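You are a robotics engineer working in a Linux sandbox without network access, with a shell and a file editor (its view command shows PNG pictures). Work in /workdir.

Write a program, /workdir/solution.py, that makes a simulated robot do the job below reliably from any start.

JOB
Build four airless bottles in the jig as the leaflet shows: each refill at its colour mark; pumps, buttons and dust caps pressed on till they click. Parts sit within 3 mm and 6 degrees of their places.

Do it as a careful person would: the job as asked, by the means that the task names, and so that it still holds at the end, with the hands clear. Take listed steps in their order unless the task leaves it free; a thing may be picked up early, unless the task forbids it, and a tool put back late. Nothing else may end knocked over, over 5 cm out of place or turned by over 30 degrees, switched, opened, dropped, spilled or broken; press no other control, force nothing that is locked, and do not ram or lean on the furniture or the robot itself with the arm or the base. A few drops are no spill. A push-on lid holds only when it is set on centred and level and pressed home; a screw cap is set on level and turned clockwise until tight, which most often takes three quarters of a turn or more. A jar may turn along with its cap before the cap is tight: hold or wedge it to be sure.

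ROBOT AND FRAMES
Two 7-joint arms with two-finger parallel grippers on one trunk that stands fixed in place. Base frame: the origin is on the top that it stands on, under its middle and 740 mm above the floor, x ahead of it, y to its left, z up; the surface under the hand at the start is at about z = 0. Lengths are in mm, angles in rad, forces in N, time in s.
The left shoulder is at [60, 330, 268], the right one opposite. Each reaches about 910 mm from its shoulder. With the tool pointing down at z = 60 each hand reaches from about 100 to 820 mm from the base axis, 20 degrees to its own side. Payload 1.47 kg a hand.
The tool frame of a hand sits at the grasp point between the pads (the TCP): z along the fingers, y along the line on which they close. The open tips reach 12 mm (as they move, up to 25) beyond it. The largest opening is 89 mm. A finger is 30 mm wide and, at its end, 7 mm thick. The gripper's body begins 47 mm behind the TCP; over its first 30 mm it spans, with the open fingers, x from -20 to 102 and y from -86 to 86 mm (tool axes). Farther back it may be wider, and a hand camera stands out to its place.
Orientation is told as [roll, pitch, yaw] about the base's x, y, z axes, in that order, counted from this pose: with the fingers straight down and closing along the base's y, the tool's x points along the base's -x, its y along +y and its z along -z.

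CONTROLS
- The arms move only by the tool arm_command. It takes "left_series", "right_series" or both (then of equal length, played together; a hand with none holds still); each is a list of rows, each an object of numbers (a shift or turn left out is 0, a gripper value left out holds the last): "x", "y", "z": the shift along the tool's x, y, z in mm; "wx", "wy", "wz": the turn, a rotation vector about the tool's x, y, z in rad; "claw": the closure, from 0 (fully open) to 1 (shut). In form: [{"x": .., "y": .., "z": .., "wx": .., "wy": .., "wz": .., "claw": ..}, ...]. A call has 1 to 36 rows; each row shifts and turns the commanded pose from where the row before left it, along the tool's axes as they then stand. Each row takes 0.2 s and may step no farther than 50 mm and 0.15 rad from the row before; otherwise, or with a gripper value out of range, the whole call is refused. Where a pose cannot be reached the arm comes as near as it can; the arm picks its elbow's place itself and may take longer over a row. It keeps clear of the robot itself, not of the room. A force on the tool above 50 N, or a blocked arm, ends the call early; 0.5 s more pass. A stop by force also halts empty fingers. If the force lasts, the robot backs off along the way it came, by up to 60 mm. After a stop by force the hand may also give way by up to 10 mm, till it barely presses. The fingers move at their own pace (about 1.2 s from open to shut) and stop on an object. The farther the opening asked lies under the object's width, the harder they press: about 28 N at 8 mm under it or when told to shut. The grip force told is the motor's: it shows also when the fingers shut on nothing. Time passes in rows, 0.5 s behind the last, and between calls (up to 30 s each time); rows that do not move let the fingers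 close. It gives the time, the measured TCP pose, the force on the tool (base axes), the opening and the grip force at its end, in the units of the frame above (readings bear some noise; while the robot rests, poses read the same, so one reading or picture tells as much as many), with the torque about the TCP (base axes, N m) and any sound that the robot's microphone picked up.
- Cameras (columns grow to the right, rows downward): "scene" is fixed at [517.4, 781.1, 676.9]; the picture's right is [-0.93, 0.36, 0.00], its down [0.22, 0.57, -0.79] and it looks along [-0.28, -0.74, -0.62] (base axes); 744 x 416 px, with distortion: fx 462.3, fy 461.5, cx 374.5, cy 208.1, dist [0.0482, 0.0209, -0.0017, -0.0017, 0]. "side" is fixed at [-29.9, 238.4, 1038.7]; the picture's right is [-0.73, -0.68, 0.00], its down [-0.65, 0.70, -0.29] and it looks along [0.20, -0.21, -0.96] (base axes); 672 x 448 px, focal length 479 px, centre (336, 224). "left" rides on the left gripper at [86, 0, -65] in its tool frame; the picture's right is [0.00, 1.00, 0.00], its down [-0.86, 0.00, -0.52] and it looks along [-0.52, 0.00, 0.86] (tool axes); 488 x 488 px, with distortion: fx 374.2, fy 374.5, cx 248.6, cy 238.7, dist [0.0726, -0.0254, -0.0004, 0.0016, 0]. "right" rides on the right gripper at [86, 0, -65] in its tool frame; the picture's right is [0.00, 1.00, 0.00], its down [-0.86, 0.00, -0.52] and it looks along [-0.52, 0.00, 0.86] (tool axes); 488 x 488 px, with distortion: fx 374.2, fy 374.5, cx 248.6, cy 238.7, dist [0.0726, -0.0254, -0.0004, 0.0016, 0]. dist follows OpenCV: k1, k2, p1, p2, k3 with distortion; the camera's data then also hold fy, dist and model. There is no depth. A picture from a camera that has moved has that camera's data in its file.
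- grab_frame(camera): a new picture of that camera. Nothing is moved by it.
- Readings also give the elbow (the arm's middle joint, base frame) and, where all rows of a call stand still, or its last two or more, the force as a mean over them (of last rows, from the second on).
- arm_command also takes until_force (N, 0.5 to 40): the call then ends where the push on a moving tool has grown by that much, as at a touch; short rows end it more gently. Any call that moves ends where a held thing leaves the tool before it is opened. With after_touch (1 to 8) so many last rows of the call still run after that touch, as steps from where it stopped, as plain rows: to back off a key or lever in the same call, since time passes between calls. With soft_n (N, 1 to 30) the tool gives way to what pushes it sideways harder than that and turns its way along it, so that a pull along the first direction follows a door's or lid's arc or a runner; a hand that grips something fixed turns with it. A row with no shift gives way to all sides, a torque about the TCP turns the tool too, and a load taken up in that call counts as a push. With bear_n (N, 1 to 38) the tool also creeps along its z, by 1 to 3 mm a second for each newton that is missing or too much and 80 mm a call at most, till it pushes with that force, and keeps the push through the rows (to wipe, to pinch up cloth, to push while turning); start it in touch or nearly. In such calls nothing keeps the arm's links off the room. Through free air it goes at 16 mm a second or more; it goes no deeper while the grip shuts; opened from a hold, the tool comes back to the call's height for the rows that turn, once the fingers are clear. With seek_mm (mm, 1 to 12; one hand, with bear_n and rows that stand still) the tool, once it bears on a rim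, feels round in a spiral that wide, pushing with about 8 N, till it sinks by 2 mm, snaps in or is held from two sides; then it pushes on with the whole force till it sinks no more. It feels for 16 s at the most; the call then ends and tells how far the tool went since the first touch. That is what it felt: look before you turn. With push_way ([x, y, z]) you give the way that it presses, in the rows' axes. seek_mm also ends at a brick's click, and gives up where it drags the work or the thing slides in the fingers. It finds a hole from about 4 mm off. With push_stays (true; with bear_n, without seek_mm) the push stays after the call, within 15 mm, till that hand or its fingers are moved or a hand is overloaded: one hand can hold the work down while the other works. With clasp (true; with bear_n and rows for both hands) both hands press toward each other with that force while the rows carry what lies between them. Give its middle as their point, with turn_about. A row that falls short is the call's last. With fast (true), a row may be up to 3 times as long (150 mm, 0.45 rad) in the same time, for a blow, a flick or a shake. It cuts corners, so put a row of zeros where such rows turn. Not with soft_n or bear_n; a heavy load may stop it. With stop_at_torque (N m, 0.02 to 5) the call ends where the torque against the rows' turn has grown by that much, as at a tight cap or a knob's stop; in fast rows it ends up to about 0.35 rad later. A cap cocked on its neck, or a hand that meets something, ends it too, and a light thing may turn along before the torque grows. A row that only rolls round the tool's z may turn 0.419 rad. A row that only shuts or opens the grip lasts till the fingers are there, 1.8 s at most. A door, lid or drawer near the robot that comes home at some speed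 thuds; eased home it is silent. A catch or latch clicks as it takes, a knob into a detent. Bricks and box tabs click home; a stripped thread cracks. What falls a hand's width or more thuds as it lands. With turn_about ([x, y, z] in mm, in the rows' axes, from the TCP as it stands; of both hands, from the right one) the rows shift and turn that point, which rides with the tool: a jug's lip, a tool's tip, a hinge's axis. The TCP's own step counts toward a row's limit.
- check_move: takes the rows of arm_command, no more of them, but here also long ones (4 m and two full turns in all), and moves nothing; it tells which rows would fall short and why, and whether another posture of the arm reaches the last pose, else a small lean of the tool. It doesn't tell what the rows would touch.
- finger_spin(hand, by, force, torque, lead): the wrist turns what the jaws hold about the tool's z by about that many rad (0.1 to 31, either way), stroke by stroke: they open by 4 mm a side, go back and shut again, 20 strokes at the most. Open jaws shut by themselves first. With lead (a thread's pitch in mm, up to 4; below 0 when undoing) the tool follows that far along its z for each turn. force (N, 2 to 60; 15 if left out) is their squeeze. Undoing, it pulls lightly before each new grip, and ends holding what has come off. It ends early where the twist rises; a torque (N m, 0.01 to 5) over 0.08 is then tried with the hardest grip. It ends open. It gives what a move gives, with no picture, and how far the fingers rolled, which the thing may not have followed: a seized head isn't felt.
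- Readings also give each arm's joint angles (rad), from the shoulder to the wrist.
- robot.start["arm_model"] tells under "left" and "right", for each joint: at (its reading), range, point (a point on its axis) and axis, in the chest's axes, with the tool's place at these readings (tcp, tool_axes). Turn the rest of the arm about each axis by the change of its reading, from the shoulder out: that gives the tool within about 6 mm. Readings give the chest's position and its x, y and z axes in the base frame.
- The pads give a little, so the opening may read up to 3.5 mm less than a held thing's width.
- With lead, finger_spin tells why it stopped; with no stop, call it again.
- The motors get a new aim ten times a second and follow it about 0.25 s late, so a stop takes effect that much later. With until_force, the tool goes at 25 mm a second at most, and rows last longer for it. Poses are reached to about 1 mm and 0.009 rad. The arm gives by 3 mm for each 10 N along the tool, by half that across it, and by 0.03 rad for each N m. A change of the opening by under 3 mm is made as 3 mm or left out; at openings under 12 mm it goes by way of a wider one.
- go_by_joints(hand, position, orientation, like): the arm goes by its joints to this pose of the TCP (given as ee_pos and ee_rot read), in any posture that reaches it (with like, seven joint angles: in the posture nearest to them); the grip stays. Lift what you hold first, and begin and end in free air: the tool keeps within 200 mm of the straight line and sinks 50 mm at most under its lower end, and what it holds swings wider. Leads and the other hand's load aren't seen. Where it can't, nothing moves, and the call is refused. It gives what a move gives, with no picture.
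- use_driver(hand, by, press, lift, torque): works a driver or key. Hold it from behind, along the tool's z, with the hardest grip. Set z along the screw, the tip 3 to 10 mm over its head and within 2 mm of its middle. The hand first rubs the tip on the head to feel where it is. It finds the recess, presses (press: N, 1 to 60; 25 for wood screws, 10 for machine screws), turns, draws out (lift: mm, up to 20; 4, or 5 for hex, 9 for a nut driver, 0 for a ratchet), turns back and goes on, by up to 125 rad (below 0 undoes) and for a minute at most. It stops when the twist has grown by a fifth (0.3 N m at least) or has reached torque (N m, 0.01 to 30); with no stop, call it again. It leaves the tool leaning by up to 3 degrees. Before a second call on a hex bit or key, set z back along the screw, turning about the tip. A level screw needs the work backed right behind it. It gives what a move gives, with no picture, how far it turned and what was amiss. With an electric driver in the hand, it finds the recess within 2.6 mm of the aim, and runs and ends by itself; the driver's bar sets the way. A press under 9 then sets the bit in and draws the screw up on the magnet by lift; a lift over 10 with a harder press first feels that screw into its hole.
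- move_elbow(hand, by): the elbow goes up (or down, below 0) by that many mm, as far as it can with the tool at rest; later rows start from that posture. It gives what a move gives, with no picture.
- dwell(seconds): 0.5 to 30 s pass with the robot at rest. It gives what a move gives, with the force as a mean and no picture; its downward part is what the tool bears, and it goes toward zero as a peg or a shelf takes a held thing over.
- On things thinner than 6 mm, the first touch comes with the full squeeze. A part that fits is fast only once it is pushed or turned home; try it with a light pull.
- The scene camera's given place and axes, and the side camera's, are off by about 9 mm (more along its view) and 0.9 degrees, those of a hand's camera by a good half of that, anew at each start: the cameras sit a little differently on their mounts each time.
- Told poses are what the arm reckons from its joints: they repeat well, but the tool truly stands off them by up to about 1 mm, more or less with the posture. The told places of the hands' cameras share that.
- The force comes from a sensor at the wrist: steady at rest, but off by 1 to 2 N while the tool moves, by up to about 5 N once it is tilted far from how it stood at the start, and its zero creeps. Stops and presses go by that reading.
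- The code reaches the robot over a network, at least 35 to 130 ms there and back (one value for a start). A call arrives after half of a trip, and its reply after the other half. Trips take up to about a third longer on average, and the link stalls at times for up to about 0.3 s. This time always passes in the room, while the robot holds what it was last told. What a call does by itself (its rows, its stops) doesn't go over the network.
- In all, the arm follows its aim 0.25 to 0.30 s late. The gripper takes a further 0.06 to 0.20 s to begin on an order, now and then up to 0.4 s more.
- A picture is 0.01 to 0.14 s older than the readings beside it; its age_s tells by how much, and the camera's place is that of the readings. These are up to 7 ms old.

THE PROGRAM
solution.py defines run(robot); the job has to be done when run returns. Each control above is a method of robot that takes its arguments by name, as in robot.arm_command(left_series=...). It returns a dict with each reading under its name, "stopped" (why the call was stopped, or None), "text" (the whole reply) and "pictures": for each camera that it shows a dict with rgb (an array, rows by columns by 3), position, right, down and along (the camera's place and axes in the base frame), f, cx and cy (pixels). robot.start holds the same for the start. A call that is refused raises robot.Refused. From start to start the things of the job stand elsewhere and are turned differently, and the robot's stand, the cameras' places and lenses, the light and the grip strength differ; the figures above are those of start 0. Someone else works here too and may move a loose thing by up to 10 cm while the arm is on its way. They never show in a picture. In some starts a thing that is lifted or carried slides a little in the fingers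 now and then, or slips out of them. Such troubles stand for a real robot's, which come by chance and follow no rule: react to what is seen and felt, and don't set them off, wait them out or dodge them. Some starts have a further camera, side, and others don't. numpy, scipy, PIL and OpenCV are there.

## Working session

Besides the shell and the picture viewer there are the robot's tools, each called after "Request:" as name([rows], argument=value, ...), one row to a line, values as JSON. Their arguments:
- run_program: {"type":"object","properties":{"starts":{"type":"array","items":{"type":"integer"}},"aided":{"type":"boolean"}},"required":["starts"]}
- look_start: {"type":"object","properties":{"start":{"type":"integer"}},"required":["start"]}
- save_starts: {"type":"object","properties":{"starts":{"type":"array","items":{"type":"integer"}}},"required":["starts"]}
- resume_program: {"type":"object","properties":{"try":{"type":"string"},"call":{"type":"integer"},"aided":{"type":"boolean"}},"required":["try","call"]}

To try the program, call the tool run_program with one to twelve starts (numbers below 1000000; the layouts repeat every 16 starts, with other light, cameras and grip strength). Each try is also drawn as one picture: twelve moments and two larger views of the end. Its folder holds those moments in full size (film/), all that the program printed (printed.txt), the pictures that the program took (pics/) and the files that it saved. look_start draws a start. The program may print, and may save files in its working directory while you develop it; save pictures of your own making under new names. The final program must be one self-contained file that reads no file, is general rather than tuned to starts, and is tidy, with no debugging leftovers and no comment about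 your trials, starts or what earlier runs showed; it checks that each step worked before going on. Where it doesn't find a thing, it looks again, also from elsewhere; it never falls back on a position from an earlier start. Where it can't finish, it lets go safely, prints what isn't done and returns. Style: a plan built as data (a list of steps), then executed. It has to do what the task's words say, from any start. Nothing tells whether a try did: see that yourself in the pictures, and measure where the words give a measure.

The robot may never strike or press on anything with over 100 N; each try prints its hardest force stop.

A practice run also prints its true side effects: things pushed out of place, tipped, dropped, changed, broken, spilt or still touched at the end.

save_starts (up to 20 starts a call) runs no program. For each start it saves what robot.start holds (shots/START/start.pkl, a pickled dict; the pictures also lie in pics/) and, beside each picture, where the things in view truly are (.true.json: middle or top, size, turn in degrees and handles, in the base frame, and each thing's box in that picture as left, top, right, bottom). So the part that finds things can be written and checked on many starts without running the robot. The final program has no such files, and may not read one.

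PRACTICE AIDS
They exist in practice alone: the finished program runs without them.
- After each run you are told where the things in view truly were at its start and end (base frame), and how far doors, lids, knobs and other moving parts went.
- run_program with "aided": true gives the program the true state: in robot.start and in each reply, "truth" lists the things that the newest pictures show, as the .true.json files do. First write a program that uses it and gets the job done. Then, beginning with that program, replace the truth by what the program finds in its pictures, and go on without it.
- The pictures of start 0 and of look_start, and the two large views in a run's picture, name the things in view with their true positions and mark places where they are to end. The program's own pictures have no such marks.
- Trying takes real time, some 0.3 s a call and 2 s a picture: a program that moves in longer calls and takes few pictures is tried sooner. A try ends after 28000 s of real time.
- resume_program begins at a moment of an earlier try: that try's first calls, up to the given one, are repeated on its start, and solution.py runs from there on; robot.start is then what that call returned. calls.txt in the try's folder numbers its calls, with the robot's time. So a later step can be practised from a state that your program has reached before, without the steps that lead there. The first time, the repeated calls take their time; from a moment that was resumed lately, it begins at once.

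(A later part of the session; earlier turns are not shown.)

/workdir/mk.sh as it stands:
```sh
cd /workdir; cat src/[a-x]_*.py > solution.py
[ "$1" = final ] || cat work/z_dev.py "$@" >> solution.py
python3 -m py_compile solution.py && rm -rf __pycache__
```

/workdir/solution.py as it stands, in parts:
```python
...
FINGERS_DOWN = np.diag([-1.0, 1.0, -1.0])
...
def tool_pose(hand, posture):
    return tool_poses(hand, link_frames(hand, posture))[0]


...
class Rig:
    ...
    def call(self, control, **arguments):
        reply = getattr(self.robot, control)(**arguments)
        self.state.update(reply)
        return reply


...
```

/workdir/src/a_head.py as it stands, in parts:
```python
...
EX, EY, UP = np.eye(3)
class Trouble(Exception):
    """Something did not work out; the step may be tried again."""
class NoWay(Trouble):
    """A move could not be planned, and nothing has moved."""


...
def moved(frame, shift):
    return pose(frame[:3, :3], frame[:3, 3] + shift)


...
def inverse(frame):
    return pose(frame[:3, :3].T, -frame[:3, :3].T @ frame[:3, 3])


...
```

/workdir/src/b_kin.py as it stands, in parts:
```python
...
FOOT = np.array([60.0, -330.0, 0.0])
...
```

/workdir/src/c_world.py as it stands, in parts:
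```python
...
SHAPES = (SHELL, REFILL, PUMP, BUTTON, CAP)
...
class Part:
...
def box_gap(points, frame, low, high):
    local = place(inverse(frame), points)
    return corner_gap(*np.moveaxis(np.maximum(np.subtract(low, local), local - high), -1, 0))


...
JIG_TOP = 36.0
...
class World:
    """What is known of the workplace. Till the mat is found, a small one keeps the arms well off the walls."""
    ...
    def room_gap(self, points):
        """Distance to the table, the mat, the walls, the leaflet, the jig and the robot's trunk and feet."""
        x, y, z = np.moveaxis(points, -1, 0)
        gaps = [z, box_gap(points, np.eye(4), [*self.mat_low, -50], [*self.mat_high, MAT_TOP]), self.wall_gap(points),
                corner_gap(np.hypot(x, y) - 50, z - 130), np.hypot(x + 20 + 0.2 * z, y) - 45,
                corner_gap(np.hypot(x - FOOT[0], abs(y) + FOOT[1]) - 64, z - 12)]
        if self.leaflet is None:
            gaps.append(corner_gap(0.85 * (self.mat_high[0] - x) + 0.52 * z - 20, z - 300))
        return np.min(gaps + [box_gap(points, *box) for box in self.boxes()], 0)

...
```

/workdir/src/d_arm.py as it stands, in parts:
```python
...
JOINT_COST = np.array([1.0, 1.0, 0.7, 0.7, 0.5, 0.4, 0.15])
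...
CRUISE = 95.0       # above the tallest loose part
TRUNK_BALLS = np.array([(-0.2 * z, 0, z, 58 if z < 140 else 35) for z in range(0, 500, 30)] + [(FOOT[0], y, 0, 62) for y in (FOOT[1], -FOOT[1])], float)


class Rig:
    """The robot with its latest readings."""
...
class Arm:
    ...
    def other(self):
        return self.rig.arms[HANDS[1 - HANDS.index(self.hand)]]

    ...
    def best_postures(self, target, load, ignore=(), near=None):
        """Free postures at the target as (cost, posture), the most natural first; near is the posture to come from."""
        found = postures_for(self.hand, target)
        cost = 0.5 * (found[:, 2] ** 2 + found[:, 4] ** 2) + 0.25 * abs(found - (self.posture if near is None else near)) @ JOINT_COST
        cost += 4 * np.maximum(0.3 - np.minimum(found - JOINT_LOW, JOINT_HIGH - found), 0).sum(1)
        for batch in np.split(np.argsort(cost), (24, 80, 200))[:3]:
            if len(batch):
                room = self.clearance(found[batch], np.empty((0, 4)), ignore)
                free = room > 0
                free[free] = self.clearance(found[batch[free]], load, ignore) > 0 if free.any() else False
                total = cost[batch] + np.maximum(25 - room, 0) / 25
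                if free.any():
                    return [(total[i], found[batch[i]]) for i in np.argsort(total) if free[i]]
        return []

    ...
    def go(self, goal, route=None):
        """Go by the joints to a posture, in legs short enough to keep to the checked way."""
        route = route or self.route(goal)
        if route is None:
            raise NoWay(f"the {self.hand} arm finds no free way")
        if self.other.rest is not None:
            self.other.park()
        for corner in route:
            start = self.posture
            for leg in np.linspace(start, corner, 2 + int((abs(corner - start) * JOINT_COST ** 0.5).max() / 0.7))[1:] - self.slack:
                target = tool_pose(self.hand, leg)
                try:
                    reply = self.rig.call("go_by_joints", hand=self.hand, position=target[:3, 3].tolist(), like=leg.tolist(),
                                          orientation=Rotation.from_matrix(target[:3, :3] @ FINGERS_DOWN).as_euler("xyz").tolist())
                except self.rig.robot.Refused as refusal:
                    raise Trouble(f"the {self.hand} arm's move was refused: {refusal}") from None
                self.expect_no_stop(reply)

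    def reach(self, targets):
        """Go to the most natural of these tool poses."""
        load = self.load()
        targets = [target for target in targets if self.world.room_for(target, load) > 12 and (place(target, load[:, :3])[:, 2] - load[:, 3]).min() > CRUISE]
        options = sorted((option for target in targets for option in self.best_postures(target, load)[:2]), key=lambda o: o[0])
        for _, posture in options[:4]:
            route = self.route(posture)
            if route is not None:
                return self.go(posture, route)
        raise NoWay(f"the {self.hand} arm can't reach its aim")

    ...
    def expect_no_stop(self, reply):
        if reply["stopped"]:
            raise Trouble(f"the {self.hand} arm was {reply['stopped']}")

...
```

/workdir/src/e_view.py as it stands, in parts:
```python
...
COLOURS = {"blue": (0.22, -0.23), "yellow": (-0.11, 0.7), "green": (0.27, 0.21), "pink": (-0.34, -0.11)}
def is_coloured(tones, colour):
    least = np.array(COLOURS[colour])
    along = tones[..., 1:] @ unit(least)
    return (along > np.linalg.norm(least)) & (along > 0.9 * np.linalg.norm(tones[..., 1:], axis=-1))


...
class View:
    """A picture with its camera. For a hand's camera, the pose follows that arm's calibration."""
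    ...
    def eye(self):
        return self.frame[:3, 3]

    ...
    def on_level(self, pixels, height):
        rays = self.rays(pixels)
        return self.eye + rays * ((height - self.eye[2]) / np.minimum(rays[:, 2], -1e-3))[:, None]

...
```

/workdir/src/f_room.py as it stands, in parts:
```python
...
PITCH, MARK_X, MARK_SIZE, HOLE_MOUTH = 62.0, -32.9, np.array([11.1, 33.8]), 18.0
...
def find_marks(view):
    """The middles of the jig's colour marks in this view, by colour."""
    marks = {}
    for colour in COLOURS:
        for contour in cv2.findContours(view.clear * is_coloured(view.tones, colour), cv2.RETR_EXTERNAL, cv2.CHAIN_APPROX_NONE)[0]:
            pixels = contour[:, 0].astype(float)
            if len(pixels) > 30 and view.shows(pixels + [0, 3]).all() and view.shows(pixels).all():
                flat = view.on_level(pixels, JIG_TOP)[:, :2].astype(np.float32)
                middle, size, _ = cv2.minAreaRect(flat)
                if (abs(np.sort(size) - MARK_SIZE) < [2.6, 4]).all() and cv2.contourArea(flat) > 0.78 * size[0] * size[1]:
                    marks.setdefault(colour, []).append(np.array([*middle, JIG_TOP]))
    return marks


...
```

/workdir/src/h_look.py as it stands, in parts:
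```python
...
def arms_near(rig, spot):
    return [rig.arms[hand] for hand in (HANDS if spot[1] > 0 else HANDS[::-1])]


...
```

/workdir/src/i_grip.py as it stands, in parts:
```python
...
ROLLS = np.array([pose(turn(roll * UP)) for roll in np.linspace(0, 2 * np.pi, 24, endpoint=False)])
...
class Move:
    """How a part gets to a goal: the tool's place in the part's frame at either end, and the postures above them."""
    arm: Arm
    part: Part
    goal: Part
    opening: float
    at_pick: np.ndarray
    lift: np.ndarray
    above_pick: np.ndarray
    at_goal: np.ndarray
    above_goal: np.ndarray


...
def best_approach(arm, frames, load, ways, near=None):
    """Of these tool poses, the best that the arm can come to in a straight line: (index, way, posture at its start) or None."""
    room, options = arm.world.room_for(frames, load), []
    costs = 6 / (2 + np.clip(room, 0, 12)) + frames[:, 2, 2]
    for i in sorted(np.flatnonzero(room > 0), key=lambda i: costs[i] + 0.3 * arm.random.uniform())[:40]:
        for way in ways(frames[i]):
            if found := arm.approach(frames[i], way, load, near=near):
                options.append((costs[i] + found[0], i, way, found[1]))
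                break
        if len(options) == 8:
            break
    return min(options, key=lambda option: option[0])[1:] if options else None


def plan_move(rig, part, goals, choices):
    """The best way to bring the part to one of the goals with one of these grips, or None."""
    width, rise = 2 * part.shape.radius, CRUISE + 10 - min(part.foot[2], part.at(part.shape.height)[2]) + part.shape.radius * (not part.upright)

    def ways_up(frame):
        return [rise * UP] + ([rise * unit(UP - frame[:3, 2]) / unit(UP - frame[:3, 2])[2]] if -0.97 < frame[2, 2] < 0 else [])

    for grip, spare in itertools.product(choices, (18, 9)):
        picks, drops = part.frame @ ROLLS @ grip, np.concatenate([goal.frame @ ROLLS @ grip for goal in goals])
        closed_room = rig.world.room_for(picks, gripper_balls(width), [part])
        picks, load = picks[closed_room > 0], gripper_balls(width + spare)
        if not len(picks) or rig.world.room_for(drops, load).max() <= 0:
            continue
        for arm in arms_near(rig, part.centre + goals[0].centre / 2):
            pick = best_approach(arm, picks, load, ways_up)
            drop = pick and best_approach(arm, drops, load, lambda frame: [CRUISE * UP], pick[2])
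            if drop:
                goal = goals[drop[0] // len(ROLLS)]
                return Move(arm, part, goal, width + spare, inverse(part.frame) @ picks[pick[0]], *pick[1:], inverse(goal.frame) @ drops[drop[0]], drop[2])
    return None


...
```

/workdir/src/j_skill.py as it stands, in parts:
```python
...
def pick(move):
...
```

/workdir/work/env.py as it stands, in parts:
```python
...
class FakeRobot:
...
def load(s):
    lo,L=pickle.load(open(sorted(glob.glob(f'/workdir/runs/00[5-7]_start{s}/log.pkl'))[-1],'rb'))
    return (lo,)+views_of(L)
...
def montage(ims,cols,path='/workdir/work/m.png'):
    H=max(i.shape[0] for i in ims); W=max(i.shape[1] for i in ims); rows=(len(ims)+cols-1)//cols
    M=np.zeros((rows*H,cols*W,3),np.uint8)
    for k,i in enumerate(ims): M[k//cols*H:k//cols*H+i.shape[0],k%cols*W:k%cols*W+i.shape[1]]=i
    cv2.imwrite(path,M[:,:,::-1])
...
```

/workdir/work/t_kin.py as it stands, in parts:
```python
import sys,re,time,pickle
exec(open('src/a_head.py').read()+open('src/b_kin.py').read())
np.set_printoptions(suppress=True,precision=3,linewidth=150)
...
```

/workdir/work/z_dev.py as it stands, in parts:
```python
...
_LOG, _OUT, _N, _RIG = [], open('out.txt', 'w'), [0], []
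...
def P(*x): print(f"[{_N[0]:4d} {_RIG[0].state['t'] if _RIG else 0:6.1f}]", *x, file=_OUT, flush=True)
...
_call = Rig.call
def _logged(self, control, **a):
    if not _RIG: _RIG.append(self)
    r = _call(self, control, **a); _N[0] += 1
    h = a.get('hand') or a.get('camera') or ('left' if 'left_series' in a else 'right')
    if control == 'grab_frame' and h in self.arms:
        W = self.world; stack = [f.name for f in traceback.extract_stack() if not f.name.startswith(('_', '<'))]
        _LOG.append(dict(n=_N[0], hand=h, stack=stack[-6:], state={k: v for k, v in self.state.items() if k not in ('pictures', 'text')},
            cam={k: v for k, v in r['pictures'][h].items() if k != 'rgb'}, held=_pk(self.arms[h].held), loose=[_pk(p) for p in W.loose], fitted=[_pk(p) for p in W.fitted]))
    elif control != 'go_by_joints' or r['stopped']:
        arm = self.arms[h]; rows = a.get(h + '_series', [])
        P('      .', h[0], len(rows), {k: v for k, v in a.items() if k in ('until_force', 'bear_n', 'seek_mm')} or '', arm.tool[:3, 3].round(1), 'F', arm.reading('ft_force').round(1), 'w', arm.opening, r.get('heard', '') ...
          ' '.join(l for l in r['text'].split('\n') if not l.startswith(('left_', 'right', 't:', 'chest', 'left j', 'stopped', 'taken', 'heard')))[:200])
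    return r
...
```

```bash
cd /workdir && cat runs/013_start1/out.txt | cut -c1-200 | tail -30; tail -8 runs/013_start1/calls.txt; ls runs/013_start1/pics/*.png | wc -l; python3 - <<'EOF'
exec(open('/workdir/work/env.py').read())
L,w,m=pickle.load(open('runs/013_start1/log.pkl','rb'))
for l in L: print(l['n'],l['hand'],l['stack'][-3],np.round(l['cam']['position']),l['cam']['along'],l['state'][l['hand']+'_joint angles'])
EOF
```

```text
[ 110  164.5]   > find_parts []  [shell[413.6 142.3  47. ](0.70) button[ 332.1 -428.4   18.5](0.70) button[ 206.5 -267.7   18.5](0.68) button[ 494.3 -338.6   18.5](0.67) button[ 370.5 -471.8   18.5](0
[ 110  164.5]   < find_parts [[dust cap[ 491.9 -471.8   26.5](0.42)] []]  1.4s
[ 110  164.5]  < review None  1.4s
[ 115  177.8] ! take_stock Trouble the left arm's move was refused: it found no way there; nothing moved
[ 115  177.8] Traceback (most recent call last):
  File "solution.py", line 1611, in run
    try: _run(robot)
         ~~~~^^^^^^^
  File "solution.py", line 1553, in run
    take_stock(rig, measure_workplace(rig))
    ~~~~~~~~~~^^^^^^^^^^^^^^^^^^^^^^^^^^^^^
  File "solution.py", line 1597, in _g
    try: r = f(*a, **k)
             ~^^^^^^^^^
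  File "solution.py", line 1236, in take_stock
    review(rig, spot, look_round(rig, spot, 200) + views_of_spot(views, spot, 2))
                      ~~~~~~~~~~^^^^^^^^^^^^^^^^
  File "solution.py", line 1196, in look_round
    views += look(arm, spot, distance, (-0.1, 0.15), (yaw - 0.3, yaw, yaw + 0.3))
             ~~~~^^^^^^^^^^^^^^^^^^^^^^^^^^^^^^^^^^^^^^^^^^^^^^^^^^^^^^^^^^^^^^^^
  File "solution.py", line 1179, in look
    arm.reach([moved(frame, spot - place(frame @ CAMERA_MOUNT, (0, 0, distance))) for frame in frames])
    ~~~~~~~~~^^^^^^^^^^^^^^^^^^^^^^^^^^^^^^^^^^^^^^^^^^^^^^^^^^^^^^^^^^^^^^^^^^^^^^^^^^^^^^^^^^^^^^^^^^
  File "solution.py", line 567, in reach
    return self.go(posture, route)
           ~~~~~~~^^^^^^^^^^^^^^^^
  File "solution.py", line 556, in go
    raise Trouble(f"the {self.hand} arm's move was refused: {refusal}") from None
<run_path>.Trouble: the left arm's move was refused: it found no way there; nothing moved

108 161.7 s grab_frame
109 164.5 s go_by_joints
110 164.6 s grab_frame
111 168.9 s go_by_joints
112 171.7 s go_by_joints
113 173.8 s go_by_joints
114 175.8 s go_by_joints
115 177.8 s go_by_joints
46
5 left measure_workplace [259. 119. 449.] [ 0.    0.01 -1.  ] [0.295, -0.363, 0.037, 2.079, 0.414, 1.785, -2.276]
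10 right measure_workplace [ 260. -120.  450.] [ 0.  0. -1.] [0.737, -0.157, 0.328, 1.857, -0.223, 1.901, 2.597]
15 left measure_workplace [340. 200. 449.] [-0.  0. -1.] [-0.061, -0.15, 0.14, 1.864, 0.33, 1.876, -2.519]
17 left measure_workplace [180.  61. 449.] [ 0. -0. -1.] [0.468, -0.276, 0.225, 1.983, 0.407, 1.847, -2.44]
19 left measure_workplace [ 184. -117.  279.] [ 0.41  0.13 -0.9 ] [0.759, 0.031, 0.333, 2.066, 0.103, 1.065, -1.801]
21 left measure_workplace [288. -88. 235.] [ 0.03  0.03 -1.  ] [0.571, 0.161, 0.22, 2.168, 0.581, 0.948, -2.032]
24 left measure_workplace [ 395. -176.  220.] [-0.44  0.4  -0.8 ] [0.785, 0.297, 0.26, 1.843, -0.052, 1.103, 0.323]
26 left measure_workplace [ 366. -108.  346.] [-0.23  0.08 -0.97] [0.838, -0.133, 0.269, 2.161, -0.218, 0.897, 0.881]
28 left measure_workplace [335. -13. 207.] [-0.22 -0.37 -0.9 ] [0.826, 0.173, 0.272, 2.11, -0.164, 0.929, 2.239]
30 left measure_workplace [245.  90. 276.] [ 0.16 -0.58 -0.8 ] [0.796, -0.337, 0.182, 2.421, 0.112, 0.956, 2.754]
33 left measure_workplace [298. -73. 295.] [-0.02 -0.04 -1.  ] [1.098, 0.447, 0.194, 1.538, -0.361, 1.59, 2.606]
36 left survey [193. 159. 340.] [ 0. -0. -1.] [1.005, -0.34, 0.178, 2.337, -0.152, 1.634, 2.758]
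38 left survey [354. 157. 340.] [-0. -0. -1.] [0.915, -0.283, 0.049, 2.332, -0.482, 1.365, 2.173]
40 left survey [514. 158. 340.] [-0. -0. -1.] [0.756, 0.072, -0.073, 1.979, -0.562, 1.236, 1.957]
42 left survey [514. 317. 340.] [ 0. -0. -1.] [0.209, 0.073, 0.157, 1.96, -0.527, 1.353, 2.121]
44 left survey [353. 317. 339.] [ 0. -0. -1.] [0.342, -0.185, 0.052, 2.211, -0.311, 1.559, 2.562]
46 left survey [194. 318. 339.] [-0.   -0.01 -1.  ] [0.428, -0.712, 0.173, 2.604, -0.143, 1.714, 2.634]
53 right measure_workplace [177. -83. 281.] [ 0.42 -0.   -0.91] [0.517, -0.476, 0.297, 2.52, 0.225, 1.166, -2.463]
57 right measure_workplace [291. -91. 236.] [ 0.01  0.04 -1.  ] [1.11, 0.169, -0.159, 2.093, -0.14, 1.354, 2.855]
59 right measure_workplace [ 395. -176.  220.] [-0.44  0.41 -0.8 ] [0.792, -0.337, -0.162, 2.569, 0.054, 0.925, 1.349]
61 right measure_workplace [368. -63. 347.] [-0.23 -0.06 -0.97] [0.77, -0.635, 0.103, 2.59, -0.134, 0.937, 0.665]
63 right measure_workplace [353. -28. 208.] [-0.32 -0.29 -0.9 ] [0.789, -0.363, 0.03, 2.717, 0.003, 0.693, 0.072]
65 right measure_workplace [155.  33. 276.] [ 0.46 -0.39 -0.8 ] [0.983, -0.396, 0.134, 2.445, -0.052, 1.115, -1.314]
67 right measure_workplace [291. -72. 296.] [ 0.01 -0.04 -1.  ] [0.817, -0.599, -0.363, 2.728, 0.37, 0.899, -1.56]
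71 right survey [ 194. -482.  340.] [-0.01 -0.01 -1.  ] [-0.942, -0.627, -0.389, 2.545, 0.18, 1.543, -2.304]
73 right survey [ 354. -482.  340.] [-0. -0. -1.] [-0.766, -0.344, -0.148, 2.389, 0.459, 1.335, -2.115]
75 right survey [ 514. -482.  340.] [-0.01 -0.   -1.  ] [-0.37, -0.4, -0.031, 2.588, 0.408, 0.487, -0.723]
77 right survey [ 514. -322.  340.] [-0.01 -0.   -1.  ] [-0.066, -0.534, 0.094, 2.717, 0.079, 0.419, -0.035]
79 right survey [ 353. -322.  340.] [-0. -0. -1.] [-0.096, -0.862, -0.363, 2.759, 0.288, 1.126, -1.513]
81 right survey [ 192. -322.  340.] [ 0.   -0.01 -1.  ] [-0.115, -0.815, -0.368, 2.641, 0.084, 1.691, -2.421]
83 right survey [ 192. -162.  340.] [ 0. -0. -1.] [0.374, -0.621, -0.065, 2.574, 0.354, 1.562, -2.365]
85 right survey [ 353. -162.  340.] [-0.   -0.01 -1.  ] [0.347, -0.628, -0.248, 2.639, 0.442, 1.082, -1.634]
87 right survey [ 514. -162.  340.] [-0.01 -0.01 -1.  ] [0.333, -0.401, -0.014, 2.609, 0.239, 0.419, -0.396]
89 right survey [513.  -2. 340.] [-0. -0. -1.] [0.412, -0.147, 0.229, 2.384, -0.091, 0.363, 0.201]
91 right survey [354.  -2. 340.] [-0.01 -0.   -1.  ] [0.632, -0.586, 0.309, 2.717, -0.084, 0.49, 0.476]
93 right survey [193.  -3. 340.] [-0. -0. -1.] [1.065, -0.881, 0.419, 2.82, -0.126, 0.801, 0.944]
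96 right look_round [312. -92. 189.] [ 0.57 -0.18 -0.8 ] [0.661, -0.136, -0.08, 2.503, -0.134, 0.712, -2.155]
100 right look_round [ 453. -245.  189.] [-0.14  0.59 -0.8 ] [0.333, -0.066, 0.063, 2.416, 0.148, 0.782, 1.637]
103 right look_round [487. -24. 190.] [-0.3  -0.52 -0.8 ] [0.393, 0.093, 0.166, 2.203, -0.077, 0.934, -0.433]
106 right look_round [ 377. -506.  188.] [ 0.57  0.18 -0.8 ] [-0.063, -0.038, -0.312, 2.402, 0.084, 0.7, 2.409]
108 right look_round [ 520. -587.  188.] [-0.14  0.59 -0.8 ] [-0.136, 0.164, -0.271, 2.124, 0.159, 0.923, 0.841]
110 right look_round [ 581. -389.  188.] [-0.44 -0.41 -0.8 ] [-0.157, 0.155, -0.075, 2.133, -0.093, 0.909, -0.915]
```

```bash
cd /workdir && cat >> work/env.py <<'EOF'
def unpk(p): return None if p is None else Part(SHAPES[p[0]],*p[1:])
def run_views(d,pick=lambda l:True):
    """views of a logged run, with the run's calibration"""
    d=d if d.startswith('/') else sorted(glob.glob(f'/workdir/runs/{d}*'))[-1]
    L,w,m=pickle.load(open(d+'/log.pkl','rb')); W=World(*w); rig=Rig(FakeRobot(L[0]['state']),W); V=[]
    for h in m: rig.arms[h].mount,rig.arms[h].slack=m[h]
    files=[f for f in sorted(glob.glob(d+'/pics/*.png'),key=lambda f:int(f.split('/')[-1].split('_')[0])) if not f.split('/')[-1].startswith('000')]
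    for l,f in zip(L,files):
        if not pick(l): continue
        rig.state=dict(l['state']); v=View(dict(l['cam'],rgb=cv2.imread(f)[:,:,::-1]),rig.arms[l['hand']]); v.log=l; v.n=l['n']; v.file=f; V.append(v)
    return W,rig,V
def restore(W,rig,v):
    l=v.log; rig.state=dict(l['state']); W.loose=[unpk(p) for p in l['loose']]; W.fitted=[unpk(p) for p in l['fitted']]; v.arm.held=unpk(l['held'])
EOF
python3 - <<'EOF'
exec(open('/workdir/work/env.py').read())
W,rig,V=run_views('013',lambda l:l['n']<18)
for v in V: print(v.file,{k:[x.round() for x in s] for k,s in find_marks(v).items()})
montage([v.rgb for v in V],2)
EOF
```

```text
/workdir/runs/013_start1/pics/006_left.png {'yellow': [array([ 257., -111.,   36.])], 'green': [array([257., -49.,  36.])], 'pink': [array([257.,  13.,  36.])]}
/workdir/runs/013_start1/pics/012_right.png {'pink': [array([256.,  14.,  36.])]}
/workdir/runs/013_start1/pics/018_left.png {'yellow': [array([ 257., -111.,   36.])], 'green': [array([257., -49.,  36.])], 'pink': [array([256.,  13.,  36.])]}
/workdir/runs/013_start1/pics/020_left.png {'green': [array([256., -49.,  36.])], 'pink': [array([256.,  14.,  36.])]}
```

View /workdir/work/m.png

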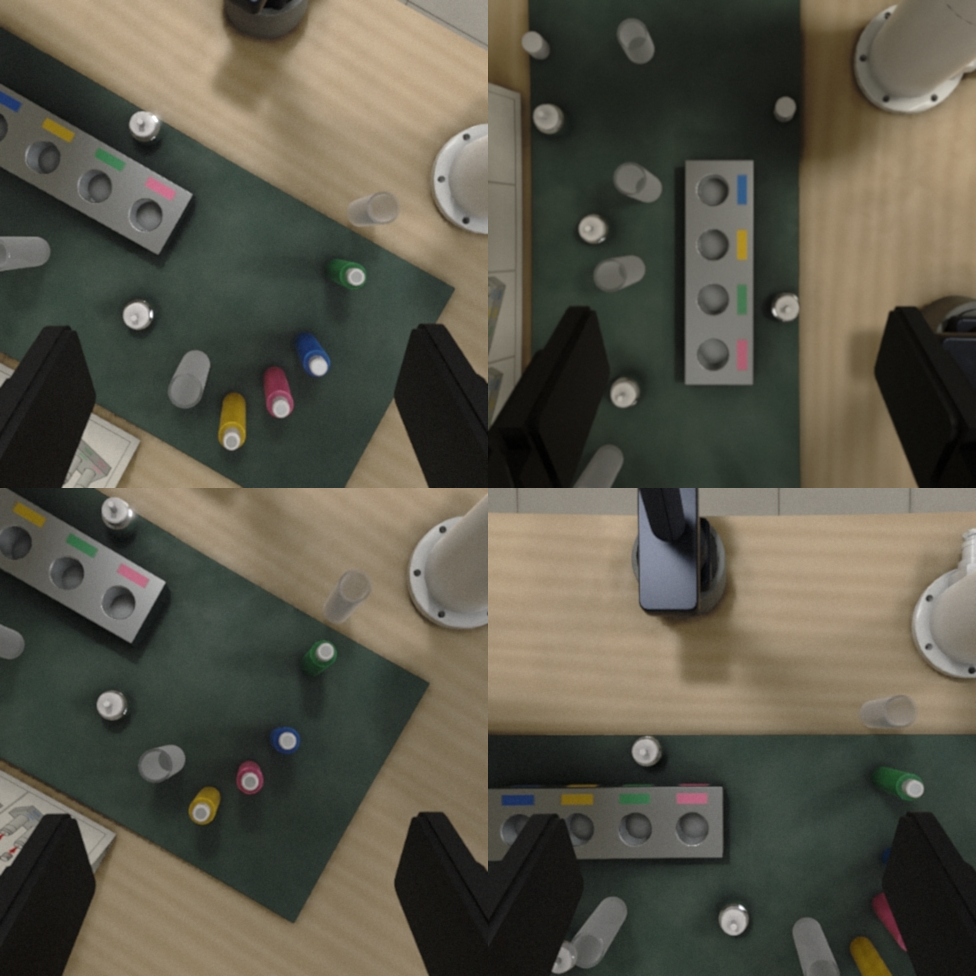

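```bash
cd /workdir && python3 - <<'EOF'
exec(open('/workdir/work/env.py').read())
W,rig,V=run_views('013',lambda l:l['n']<18)
for view in V[:2]:
    for colour in COLOURS:
        for contour in cv2.findContours(view.clear * is_coloured(view.tones, colour), cv2.RETR_EXTERNAL, cv2.CHAIN_APPROX_NONE)[0]:
            pixels = contour[:, 0].astype(float)
            if len(pixels) > 30:
                flat = view.on_level(pixels, JIG_TOP)[:, :2].astype(np.float32)
                middle, size, _ = cv2.minAreaRect(flat)
                print(view.n,colour,np.round(middle),np.sort(size),round(cv2.contourArea(flat)/size[0]/size[1],2))
EOF
```

```text
5 blue [329. 244.] [29.4  43.98] 0.57
5 blue [ 257. -169.] [10.87 23.38] 0.8
5 yellow [433. 204.] [26.97 49.57] 0.66
5 yellow [ 257. -111.] [10.34 32.37] 0.88
5 green [236. 235.] [31.56 43.73] 0.52
5 green [257. -49.] [10.93 32.52] 0.86
5 pink [383. 231.] [29.47 48.94] 0.62
5 pink [257.  13.] [10.14 31.9 ] 0.88
10 blue [ 257. -172.] [ 7.92 30.41] 0.98
10 yellow [ 256. -110.] [ 7.93 30.57] 0.97
10 green [256. -48.] [ 7.93 31.59] 0.95
10 pink [256.  14.] [10.16 30.13] 0.88
```

```bash
cd /workdir && python3 - <<'EOF'
p='src/f_room.py'; s=open(p).read()
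s=s.replace('''                if (abs(np.sort(size) - MARK_SIZE) < [2.6, 4]).all() and cv2''','''                pixel = (view.eye[2] - JIG_TOP) / view.focal[0]
                if (abs(np.sort(size) + pixel - MARK_SIZE) < 1.5 * pixel + np.array([1.6, 3])).all() and cv2''')
open(p,'w').write(s)
p='src/c_world.py'; s=open(p).read()
s=s.replace('''np.hypot(x + 20 + 0.2 * z, y) - 45,
''','''np.hypot(x + 20 + 0.2 * z, y) - 45, box_gap(points, np.eye(4), (0, -28, 80), (78, 28, 125)),
''')
open(p,'w').write(s)
p='src/d_arm.py'; s=open(p).read()
s=s.replace('''for y in (FOOT[1], -FOOT[1])], float)''','''for y in (FOOT[1], -FOOT[1])], float)''')
s=s.replace('''TRUNK_BALLS = np.array([(-0.2 * z, 0, z, 58 if z < 140 else 35) for z in range(0, 500, 30)] + [''','''TRUNK_BALLS = np.array([(-0.2 * z, 0, z, 58 if z < 140 else 35) for z in range(0, 500, 30)]
                       + [(52, 0, 105, 40)] + [''')
s=s.replace('''                    raise Trouble(f"the {self.hand} arm's move was refused: {refusal}") from None
                self.expect''','''                    raise NoWay(f"the {self.hand} arm's move was refused: {refusal}") from None
                self.expect''')
s=s.replace('''    def reach(self, targets):
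        """Go to the most natural of these tool poses."""''','''    def reach(self, targets, dearest=np.inf):
        """Go to the most natural of these tool poses."""''')
s=s.replace('''        for _, posture in options[:4]:
            route = self.route(posture)
''','''        for posture in [posture for cost, posture in options if cost < dearest][:4]:
            route = self.route(posture)
''')
open(p,'w').write(s)
p='src/a_head.py'; s=open(p).read()
s=s.replace('"""A move could not be planned, and nothing has moved."""','"""The arm could not get where it was to go; it rests in free air."""')
open(p,'w').write(s)
p='src/h_look.py'; s=open(p).read()
s=s.replace('''for frame in frames])
        except''','''for frame in frames], 3.0)
        except''')
open(p,'w').write(s)
p='work/z_dev.py'; s=open(p).read()
s=s.replace('''    r = _call(self, control, **a); _N[0] += 1
''','''    try: r = _call(self, control, **a); _N[0] += 1
    except self.robot.Refused as e:
        P('REFUSED', control, e, {h: x.posture for h, x in self.arms.items()}, a.get('hand'), np.array(a.get('like', 0)), np.array(a.get('position', 0))); raise
''')
open(p,'w').write(s)
EOF
bash mk.sh
```

```text
(no output)
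```

Request:
run_program(starts=[1])

```text
start 1: the program ran to its end; ended at 319 s after 218 calls; force stops 0; side effects: airless shell is still touched; picture: runs/014_start1/film.png
truly, at the start (base frame, mm): outer shell middle [164.0, 224.0, 37.0], turned 137.0 degrees; serum refill middle [382.0, 229.0, 50.0], turned 14.0 degrees; outer shell middle [370.0, -178.0, 47.0], turned -26.0 degrees; serum refill middle [238.0, 230.0, 50.0], turned 159.0 degrees; outer shell middle [390.0, -81.0, 47.0], turned -91.0 degrees; serum refill middle [431.0, 203.0, 50.0], turned -144.0 degrees; outer shell middle [414.0, 142.0, 47.0], turned -18.0 degrees; serum refill middle [330.0, 241.0, 50.0], turned -96.0 degrees; airless pump middle [206.0, -39.0, 28.0], turned -164.0 degrees; push button middle [207.0, -269.0, 19.0], turned 104.0 degrees; dust cap middle [196.0, -473.0, 27.0], turned -114.0 degrees; airless pump middle [391.0, 58.0, 28.0], turned 77.0 degrees; push button middle [371.0, -473.0, 19.0], turned -151.0 degrees; dust cap middle [492.0, -472.0, 27.0], turned 173.0 degrees; airless pump middle [428.0, -129.0, 28.0], turned 79.0 degrees; push button middle [495.0, -340.0, 19.0], turned 60.0 degrees
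truly, at the end (base frame, mm): outer shell middle [347.0, -27.0, 265.0], turned 127.0 degrees; serum refill middle [382.0, 229.0, 50.0], turned 14.0 degrees; outer shell middle [289.0, -173.0, 53.0], turned 4.0 degrees; serum refill middle [238.0, 230.0, 50.0], turned 159.0 degrees; outer shell middle [289.0, -111.0, 53.0], turned -106.0 degrees; serum refill middle [431.0, 203.0, 50.0], turned -144.0 degrees; outer shell middle [290.0, -49.0, 53.0], turned 56.0 degrees; serum refill middle [330.0, 241.0, 50.0], turned -96.0 degrees; airless pump middle [206.0, -39.0, 28.0], turned -164.0 degrees; push button middle [207.0, -269.0, 19.0], turned 104.0 degrees; dust cap middle [196.0, -473.0, 27.0], turned -114.0 degrees; airless pump middle [391.0, 58.0, 28.0], turned 77.0 degrees; push button middle [371.0, -473.0, 19.0], turned -151.0 degrees; dust cap middle [492.0, -472.0, 27.0], turned 173.0 degrees; airless pump middle [428.0, -129.0, 28.0], turned 79.0 degrees; push button middle [495.0, -340.0, 19.0], turned 60.0 degrees
e "solution.py", line 1479, in insert
    arm.go(move.above_goal)
    ~~~~~~^^^^^^^^^^^^^^^^^
  File "solution.py", line 557, in go
    raise NoWay(f"the {self.hand} arm's move was refused: {refusal}") from None
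<run_path>.NoWay: the left arm's move was refused: it found no way there; nothing moved
```

```bash
cd /workdir && grep -v find_parts runs/014_start1/out.txt | cut -c1-210 | sed 's/stopped in row/row/' | head -120 | awk 'NR<62 || /REFUSED/'; grep -e REFUSED -e choose_move runs/014_start1/out.txt | cut -c1-400
```

```text
[   0    0.0] > measure_workplace 
[  87  102.2] < measure_workplace []  7.7s
[  87  102.2] > take_stock  []
[  97  141.9]  > review  [ 195.57 -471.46   26.5 ] []
[  97  141.9]  < review None  1.5s
[ 108  161.8]  > review  [390.01  58.3   28.  ] []
[ 108  161.8]  < review None  1.0s
[ 118  178.4]  > review  [ 492.   -470.41   26.5 ] []
[ 118  178.4]  < review None  1.5s
[ 128  195.4]  > review  [164.23 224.38  37.  ] []
[ 128  195.4]  < review None  1.4s
[ 141  220.6]  > review  [ 476.05 -253.8    28.  ] []
[ 141  220.6]  < review None  1.3s
[ 149  233.0]  > review  [207.61 -38.2   28.  ] []
[ 149  233.0]  < review None  1.4s
[ 149  233.0]  > review  [ 688.51 -391.25   15.  ] []
[ 149  233.0]  < review None  0.5s
[ 149  233.0] < take_stock None 
        shell[413.7 142.4  47. ](0.68)
        shell[ 369.2 -176.8   47. ](0.57)
        shell[389.9 -81.6  47. ](0.55)
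        shell[164.  224.5  37. ](0.47)
        refill[430.3 203.6  50. ]yellow(0.70)
        refill[329.8 242.   50. ]blue(0.68)
        refill[381.8 229.8  50. ]pink(0.66)
        refill[237.7 231.5  50. ]green(0.60)
        pump[ 427.6 -128.2   28. ](0.58)
        pump[388.5  58.2  28. ](0.42)
        pump[ 477.9 -254.    28. ](0.43)
        pump[206.3 -38.1  28. ](0.45)
        button[ 332.1 -428.6   18.5](0.70)
        button[ 370.3 -472.    18.5](0.69)
        button[ 206.5 -267.9   18.5](0.67)
        button[ 494.4 -339.6   18.5](0.60)
        dust cap[ 287.6 -460.2   26.5](0.56)
        dust cap[ 377.8 -340.2   26.5](0.56)
        dust cap[ 196.  -472.    26.5](0.48)
        dust cap[ 492.1 -471.9   26.5](0.48) 29.0s
[ 149  233.0] > fit_part  shell 0
[ 149  233.0]  > choose_move  shell[ 289.5 -172.5   53. ](0.00)
[ 149  233.0]  < choose_move [Move(right shell[ 369.2 -176.8   47. ](0.57) -> shell[ 289.5 -172.5   53. ](0.00) pitch 0 open 50.4 toolz [ 0.  0. -1.]) True]  0.2s
[ 149  233.0]  > pick Move(right shell[ 369.2 -176.8   47. ](0.57) -> shell[ 289.5 -172.5   53. ](0.00) pitch 0 open 50.4 toolz [ 0.  0. -1.])
[ 151  239.6]       . r 1  [ 368.7 -177.   181.7] F [ 0.2  0.  -0.1] w 49.9   
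[ 152  239.6]   > confirm right shell[ 369.2 -176.8   47. ](0.57) []
[ 152  239.6]   < confirm None shell[ 370.2 -177.3   47. ](0.57) 0.0s
[ 153  240.7]       . r 2  [ 370.5 -177.   131.6] F [ 0.1 -0.1 -0.2] w 49.9   
[ 154  240.7]   > confirm right shell[ 370.2 -177.3   47. ](0.57) []
[ 154  240.7]   < confirm None shell[ 370.5 -177.2   47. ](0.57) 0.0s
[ 155  243.3]       . r 9 {'until_force': 4.0} [ 370.2 -177.1   86.6] F [0.1 0.  0.2] w 49.9   
[ 156  244.7]       . r 1  [ 370.1 -177.2   86.7] F [ 0.2 -0.2  0.3] w 32.5   
[ 157  246.3]       . r 5  [ 370.7 -177.3  182.4] F [ 0.4  0.  -0.5] w 32.5   
[ 157  246.3]  < pick None  0.1s
[ 157  246.3]  > insert Move(right shell[ 370.5 -177.2   47. ](0.57) -> shell[ 289.5 -172.5   53. ](0.00) pitch 0 open 50.4 toolz [ 0.  0. -1.]) shell[ 289.5 -172.5   53. ](0.00)
[ 158  247.6]   > aim right shell[ 289.5 -172.5   53. ](0.00)
[ 159  249.0]       . r 4  [ 288.7 -171.9  135. ] F [ 0.1 -0.3 -0.3] w 32.5   
[ 160  249.0]    > measure_hold right  
[ 160  249.0]    < measure_hold [-0.08  0.22  0.  ] shell[ 0.3  0.2 39.1][-0. -0. -1.](0.81) 0.0s
[ 160  249.0]   < aim shell[ 289.4 -172.3   53. ](0.00)  0.1s
[ 161  250.2]       . r 2  [ 289.1 -172.1  115.1] F [ 0.  -0.3 -0.3] w 32.5   
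[ 162  251.8]       . r 5 {'until_force': 5} [ 289.8 -171.9   92.9] F [-0.8 -1.   4. ] w 32.5   
[ 163  253.4]       . r 1  [ 289.7 -171.9   92.8] F [ 0.2 -0.3 -0.2] w 50.5   
[ 149  233.0]  > choose_move  shell[ 289.5 -172.5   53. ](0.00)
[ 149  233.0]  < choose_move [Move(right shell[ 369.2 -176.8   47. ](0.57) -> shell[ 289.5 -172.5   53. ](0.00) pitch 0 open 50.4 toolz [ 0.  0. -1.]) True]  0.2s
[ 165  254.7]  > choose_move  shell[ 289.5 -110.5   53. ](0.00)
[ 165  254.7]  < choose_move [Move(right shell[389.9 -81.6  47. ](0.55) -> shell[ 289.5 -110.5   53. ](0.00) pitch 0 open 50.4 toolz [ 0.  0. -1.]) True]  0.2s
[ 185  277.1]  > choose_move  shell[289.5 -48.5  53. ](0.00)
[ 185  277.1]  < choose_move [Move(left shell[413.7 142.4  47. ](0.68) -> shell[289.5 -48.5  53. ](0.00) pitch 0 open 50.4 toolz [ 0.  0. -1.]) True]  0.2s
[ 206  303.8]  > choose_move  shell[289.6  13.5  53. ](0.00)
[ 206  303.8]  < choose_move [Move(left shell[164.  224.5  37. ](0.47) -> shell[289.6  13.5  53. ](0.00) pitch 0 open 50.4 toolz [ 0.  0. -1.]) True]  0.2s
[ 217  319.3] REFUSED go_by_joints it found no way there; nothing moved {'left': array([ 1.85, -0.7 , -0.6 ,  2.63,  1.68, -0.47, -0.49]), 'right': array([-0.92, -0.66,  0.33,  1.86,  0.21,  1.91,  2.55])} left [ 1.71 -0.49 -0.59  2.51  0.75  0.23 -0.23] [ 278.18 -115.59  332.46]
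```

```bash
cd /workdir && cat > work/x1.py <<'EOF'
def run(robot):
    np.set_printoptions(suppress=True,precision=2)
    rig=Rig(robot,World()); a=rig.arms['left']; q0=a.posture; q1=np.array([1.71,-0.49,-0.59,2.51,0.75,0.23,-0.23])
    def tr(q):
        T=tool_pose('left',q)
        try: rig.call("go_by_joints", hand='left', position=T[:3,3].tolist(), like=q.tolist(), orientation=Rotation.from_matrix(T[:3,:3]@FINGERS_DOWN).as_euler("xyz").tolist()); print('ok',q,a.posture,T[:3,3].round()); return True
        except robot.Refused as e: print('no',q,T[:3,3].round(),e)
    print(q0,tool_pose('left',q0)[:3,3])
    for s in (1,.75,.5,.25,.1):
        if tr(q0+s*(q1-q0)): break
    for s in (.3,.4,.5,.6,.7,.8,.9,1): tr(q0+s*(q1-q0))
EOF
cat src/[a-d]_*.py work/x1.py > solution.py; tail -5 runs/014_start1/calls.txt
```

```text
213 311.7 s grab_frame
214 314.2 s arm_command
215 315.6 s arm_command
216 317.5 s arm_command
217 319.3 s go_by_joints
```

Request:
resume_program(try="014_start1", call=217)

```text
start 1: the program ran to its end; ended at 328 s after 12 calls; force stops 0; side effects: airless shell is still touched; picture: runs/015_start1/film.png
truly, at the start (base frame, mm): outer shell middle [164.0, 224.0, 37.0], turned 137.0 degrees; serum refill middle [382.0, 229.0, 50.0], turned 14.0 degrees; outer shell middle [370.0, -178.0, 47.0], turned -26.0 degrees; serum refill middle [238.0, 230.0, 50.0], turned 159.0 degrees; outer shell middle [390.0, -81.0, 47.0], turned -91.0 degrees; serum refill middle [431.0, 203.0, 50.0], turned -144.0 degrees; outer shell middle [414.0, 142.0, 47.0], turned -18.0 degrees; serum refill middle [330.0, 241.0, 50.0], turned -96.0 degrees; airless pump middle [206.0, -39.0, 28.0], turned -164.0 degrees; push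 button middle [207.0, -269.0, 19.0], turned 104.0 degrees; dust cap middle [196.0, -473.0, 27.0], turned -114.0 degrees; airless pump middle [391.0, 58.0, 28.0], turned 77.0 degrees; push button middle [371.0, -473.0, 19.0], turned -151.0 degrees; dust cap middle [492.0, -472.0, 27.0], turned 173.0 degrees; airless pump middle [428.0, -129.0, 28.0], turned 79.0 degrees; push button middle [495.0, -340.0, 19.0], turned 60.0 degrees
truly, at the end (base frame, mm): outer shell middle [278.0, -148.0, 308.0], turned 60.0 degrees; serum refill middle [382.0, 229.0, 50.0], turned 14.0 degrees; outer shell middle [289.0, -173.0, 53.0], turned 4.0 degrees; serum refill middle [238.0, 230.0, 50.0], turned 159.0 degrees; outer shell middle [289.0, -111.0, 53.0], turned -106.0 degrees; serum refill middle [431.0, 203.0, 50.0], turned -144.0 degrees; outer shell middle [290.0, -49.0, 53.0], turned 56.0 degrees; serum refill middle [330.0, 241.0, 50.0], turned -96.0 degrees; airless pump middle [206.0, -39.0, 28.0], turned -164.0 degrees; push button middle [207.0, -269.0, 19.0], turned 104.0 degrees; dust cap middle [196.0, -473.0, 27.0], turned -114.0 degrees; airless pump middle [391.0, 58.0, 28.0], turned 77.0 degrees; push button middle [371.0, -473.0, 19.0], turned -151.0 degrees; dust cap middle [492.0, -472.0, 27.0], turned 173.0 degrees; airless pump middle [428.0, -129.0, 28.0], turned 79.0 degrees; push button middle [495.0, -340.0, 19.0], turned 60.0 degrees
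[ 1.85 -0.7  -0.6   2.63  1.68 -0.47 -0.49] [330.85   1.31 287.85]
no [ 1.71 -0.49 -0.59  2.51  0.75  0.23 -0.23] [ 277. -115.  331.] it found no way there; nothing moved
no [ 1.75 -0.54 -0.59  2.54  0.98  0.05 -0.3 ] [ 300. -103.  345.] it found no way there; nothing moved
no [ 1.78 -0.59 -0.59  2.57  1.21 -0.12 -0.36] [321. -78. 341.] it found no way there; nothing moved
ok [ 1.82 -0.65 -0.6   2.6   1.45 -0.3  -0.43] [ 1.79 -0.64 -0.58  2.61  1.41 -0.28 -0.39] [333. -42. 321.]
ok [ 1.81 -0.64 -0.6   2.6   1.4  -0.26 -0.41] [ 1.77 -0.62 -0.57  2.6   1.4  -0.24 -0.41] [332. -50. 326.]
ok [ 1.8  -0.61 -0.6   2.58  1.31 -0.19 -0.39] [ 1.79 -0.61 -0.59  2.57  1.35 -0.19 -0.43] [327. -65. 335.]
ok [ 1.78 -0.59 -0.59  2.57  1.21 -0.12 -0.36] [ 1.78 -0.59 -0.59  2.57  1.2  -0.13 -0.35] [321. -78. 341.]
ok [ 1.77 -0.57 -0.59  2.56  1.12 -0.05 -0.34] [ 1.75 -0.56 -0.58  2.55  1.16 -0.04 -0.37] [313. -90. 345.]
ok [ 1.75 -0.55 -0.59  2.55  1.03  0.02 -0.31] [ 1.75 -0.55 -0.59  2.54  1.05  0.02 -0.33] [304. -99. 346.]
ok [ 1.74 -0.53 -0.59  2.53  0.94  0.09 -0.28] [ 1.74 -0.53 -0.59  2.54  0.93  0.09 -0.27] [ 295. -107.  343.]
ok [ 1.72 -0.51 -0.59  2.52  0.84  0.16 -0.26] [ 1.71 -0.5  -0.57  2.52  0.87  0.17 -0.27] [ 286. -112.  338.]
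ok [ 1.71 -0.49 -0.59  2.51  0.75  0.23 -0.23] [ 1.67 -0.47 -0.55  2.5   0.8   0.26 -0.27] [ 277. -115.  331.]
```

```bash
cd /workdir && python3 - <<'EOF'
p='src/d_arm.py'; s=open(p).read()
a=s.index('        for corner in route:'); b=s.index('    def reach(self')
s=s[:a]+'''        for corner in route:
            start = self.posture
            legs = np.linspace(start, corner, 2 + int((abs(corner - start) * JOINT_COST ** 0.5).max() / 0.7))
            for a, b in zip(legs, legs[1:]):
                self.leg(a, b)

    def leg(self, start, end, halvings=4):
        """One move by the joints; what the robot refuses is asked for in halves."""
        like = end - self.slack
        target = tool_pose(self.hand, like)
        try:
            self.expect_no_stop(self.rig.call("go_by_joints", hand=self.hand, position=target[:3, 3].tolist(), like=like.tolist(),
                                              orientation=Rotation.from_matrix(target[:3, :3] @ FINGERS_DOWN).as_euler("xyz").tolist()))
        except self.rig.robot.Refused as refusal:
            if not halvings:
                raise NoWay(f"the {self.hand} arm's move was refused: {refusal}") from None
            self.leg(start, (start + end) / 2, halvings - 1)
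            self.leg((start + end) / 2, end, halvings - 1)

'''+s[b:]
open(p,'w').write(s)
p='src/i_grip.py'; s=open(p).read()
s=s.replace('''straight line: (index, way, posture at its start) or None."""''','''straight line: (cost, index, way, posture at its start) or None."""''')
s=s.replace("key=lambda option: option[0])[1:] if options else None","key=lambda option: option[0], default=None)")
a=s.index('        for arm in arms_near(rig, part.centre +'); b=s.index('    return None\n\n\ndef open_spots')
s=s[:a]+'''        moves = []
        for arm in rig.arms.values():
            pick = best_approach(arm, picks, load, ways_up)
            drop = pick and best_approach(arm, drops, load, lambda frame: [CRUISE * UP], pick[3])
            if drop:
                goal = goals[drop[1] // len(ROLLS)]
                cost = pick[0] + drop[0] + 0.7 * (abs(arm.other.posture - arm.other.rest).max() > 0.1)
                moves.append((cost, Move(arm, part, goal, width + spare, inverse(part.frame) @ picks[pick[1]], *pick[2:], drop[3])))
        if moves:
            return min(moves, key=lambda option: option[0])[1]
'''+s[b:]
s=s.replace('''    at_goal: np.ndarray
''','').replace("the tool's place in the part's frame at either end, and the postures above them","the tool's place in the part's frame, the way up from there, and the postures above both ends")
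open(p,'w').write(s)
p='src/d_arm.py'; s=open(p).read()
s=s.replace('''cost = 0.5 * (found[:, 2] ** 2 + found[:, 4] ** 2) + 0.25''','''cost = 0.5 * (found[:, 2] ** 2 + found[:, 4] ** 2) + np.maximum(0.4 - found[:, 5], 0)
        cost += 0.25''')
open(p,'w').write(s)
EOF
bash mk.sh
```

```text
(no output)
```

Request:
run_program(starts=[1])

```text
start 1: the program ran to its end; ended at 923 s after 715 calls; force stops 0; side effects: none; picture: runs/016_start1/film.png
truly, at the start (base frame, mm): outer shell middle [164.0, 224.0, 37.0], turned 137.0 degrees; serum refill middle [382.0, 229.0, 50.0], turned 14.0 degrees; outer shell middle [370.0, -178.0, 47.0], turned -26.0 degrees; serum refill middle [238.0, 230.0, 50.0], turned 159.0 degrees; outer shell middle [390.0, -81.0, 47.0], turned -91.0 degrees; serum refill middle [431.0, 203.0, 50.0], turned -144.0 degrees; outer shell middle [414.0, 142.0, 47.0], turned -18.0 degrees; serum refill middle [330.0, 241.0, 50.0], turned -96.0 degrees; airless pump middle [206.0, -39.0, 28.0], turned -164.0 degrees; push button middle [207.0, -269.0, 19.0], turned 104.0 degrees; dust cap middle [196.0, -473.0, 27.0], turned -114.0 degrees; airless pump middle [391.0, 58.0, 28.0], turned 77.0 degrees; push button middle [371.0, -473.0, 19.0], turned -151.0 degrees; dust cap middle [492.0, -472.0, 27.0], turned 173.0 degrees; airless pump middle [428.0, -129.0, 28.0], turned 79.0 degrees; push button middle [495.0, -340.0, 19.0], turned 60.0 degrees
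truly, at the end (base frame, mm): outer shell middle [290.0, 13.0, 53.0], turned 65.0 degrees; serum refill middle [290.0, 13.0, 60.0], turned -75.0 degrees; outer shell middle [291.0, -172.0, 53.0], turned -40.0 degrees; serum refill middle [291.0, -48.0, 60.0], turned 144.0 degrees; outer shell middle [290.0, -111.0, 53.0], turned -150.0 degrees; serum refill middle [290.0, -111.0, 60.0], turned 171.0 degrees; outer shell middle [291.0, -49.0, 53.0], turned -48.0 degrees; serum refill middle [290.0, -172.0, 60.0], turned -127.0 degrees; airless pump middle [290.0, -111.0, 108.0], turned -149.0 degrees; push button middle [291.0, -172.0, 128.0], turned -135.0 degrees; airless pump middle [291.0, -49.0, 108.0], turned 47.0 degrees; push button middle [290.0, 13.0, 128.0], turned -77.0 degrees; dust cap middle [290.0, 13.0, 125.0], turned -83.0 degrees; airless pump middle [291.0, -172.0, 108.0], turned 80.0 degrees; push button middle [290.0, -111.0, 128.0], turned 120.0 degrees; dust cap middle [290.0, -111.0, 125.0], turned 74.0 degrees
```

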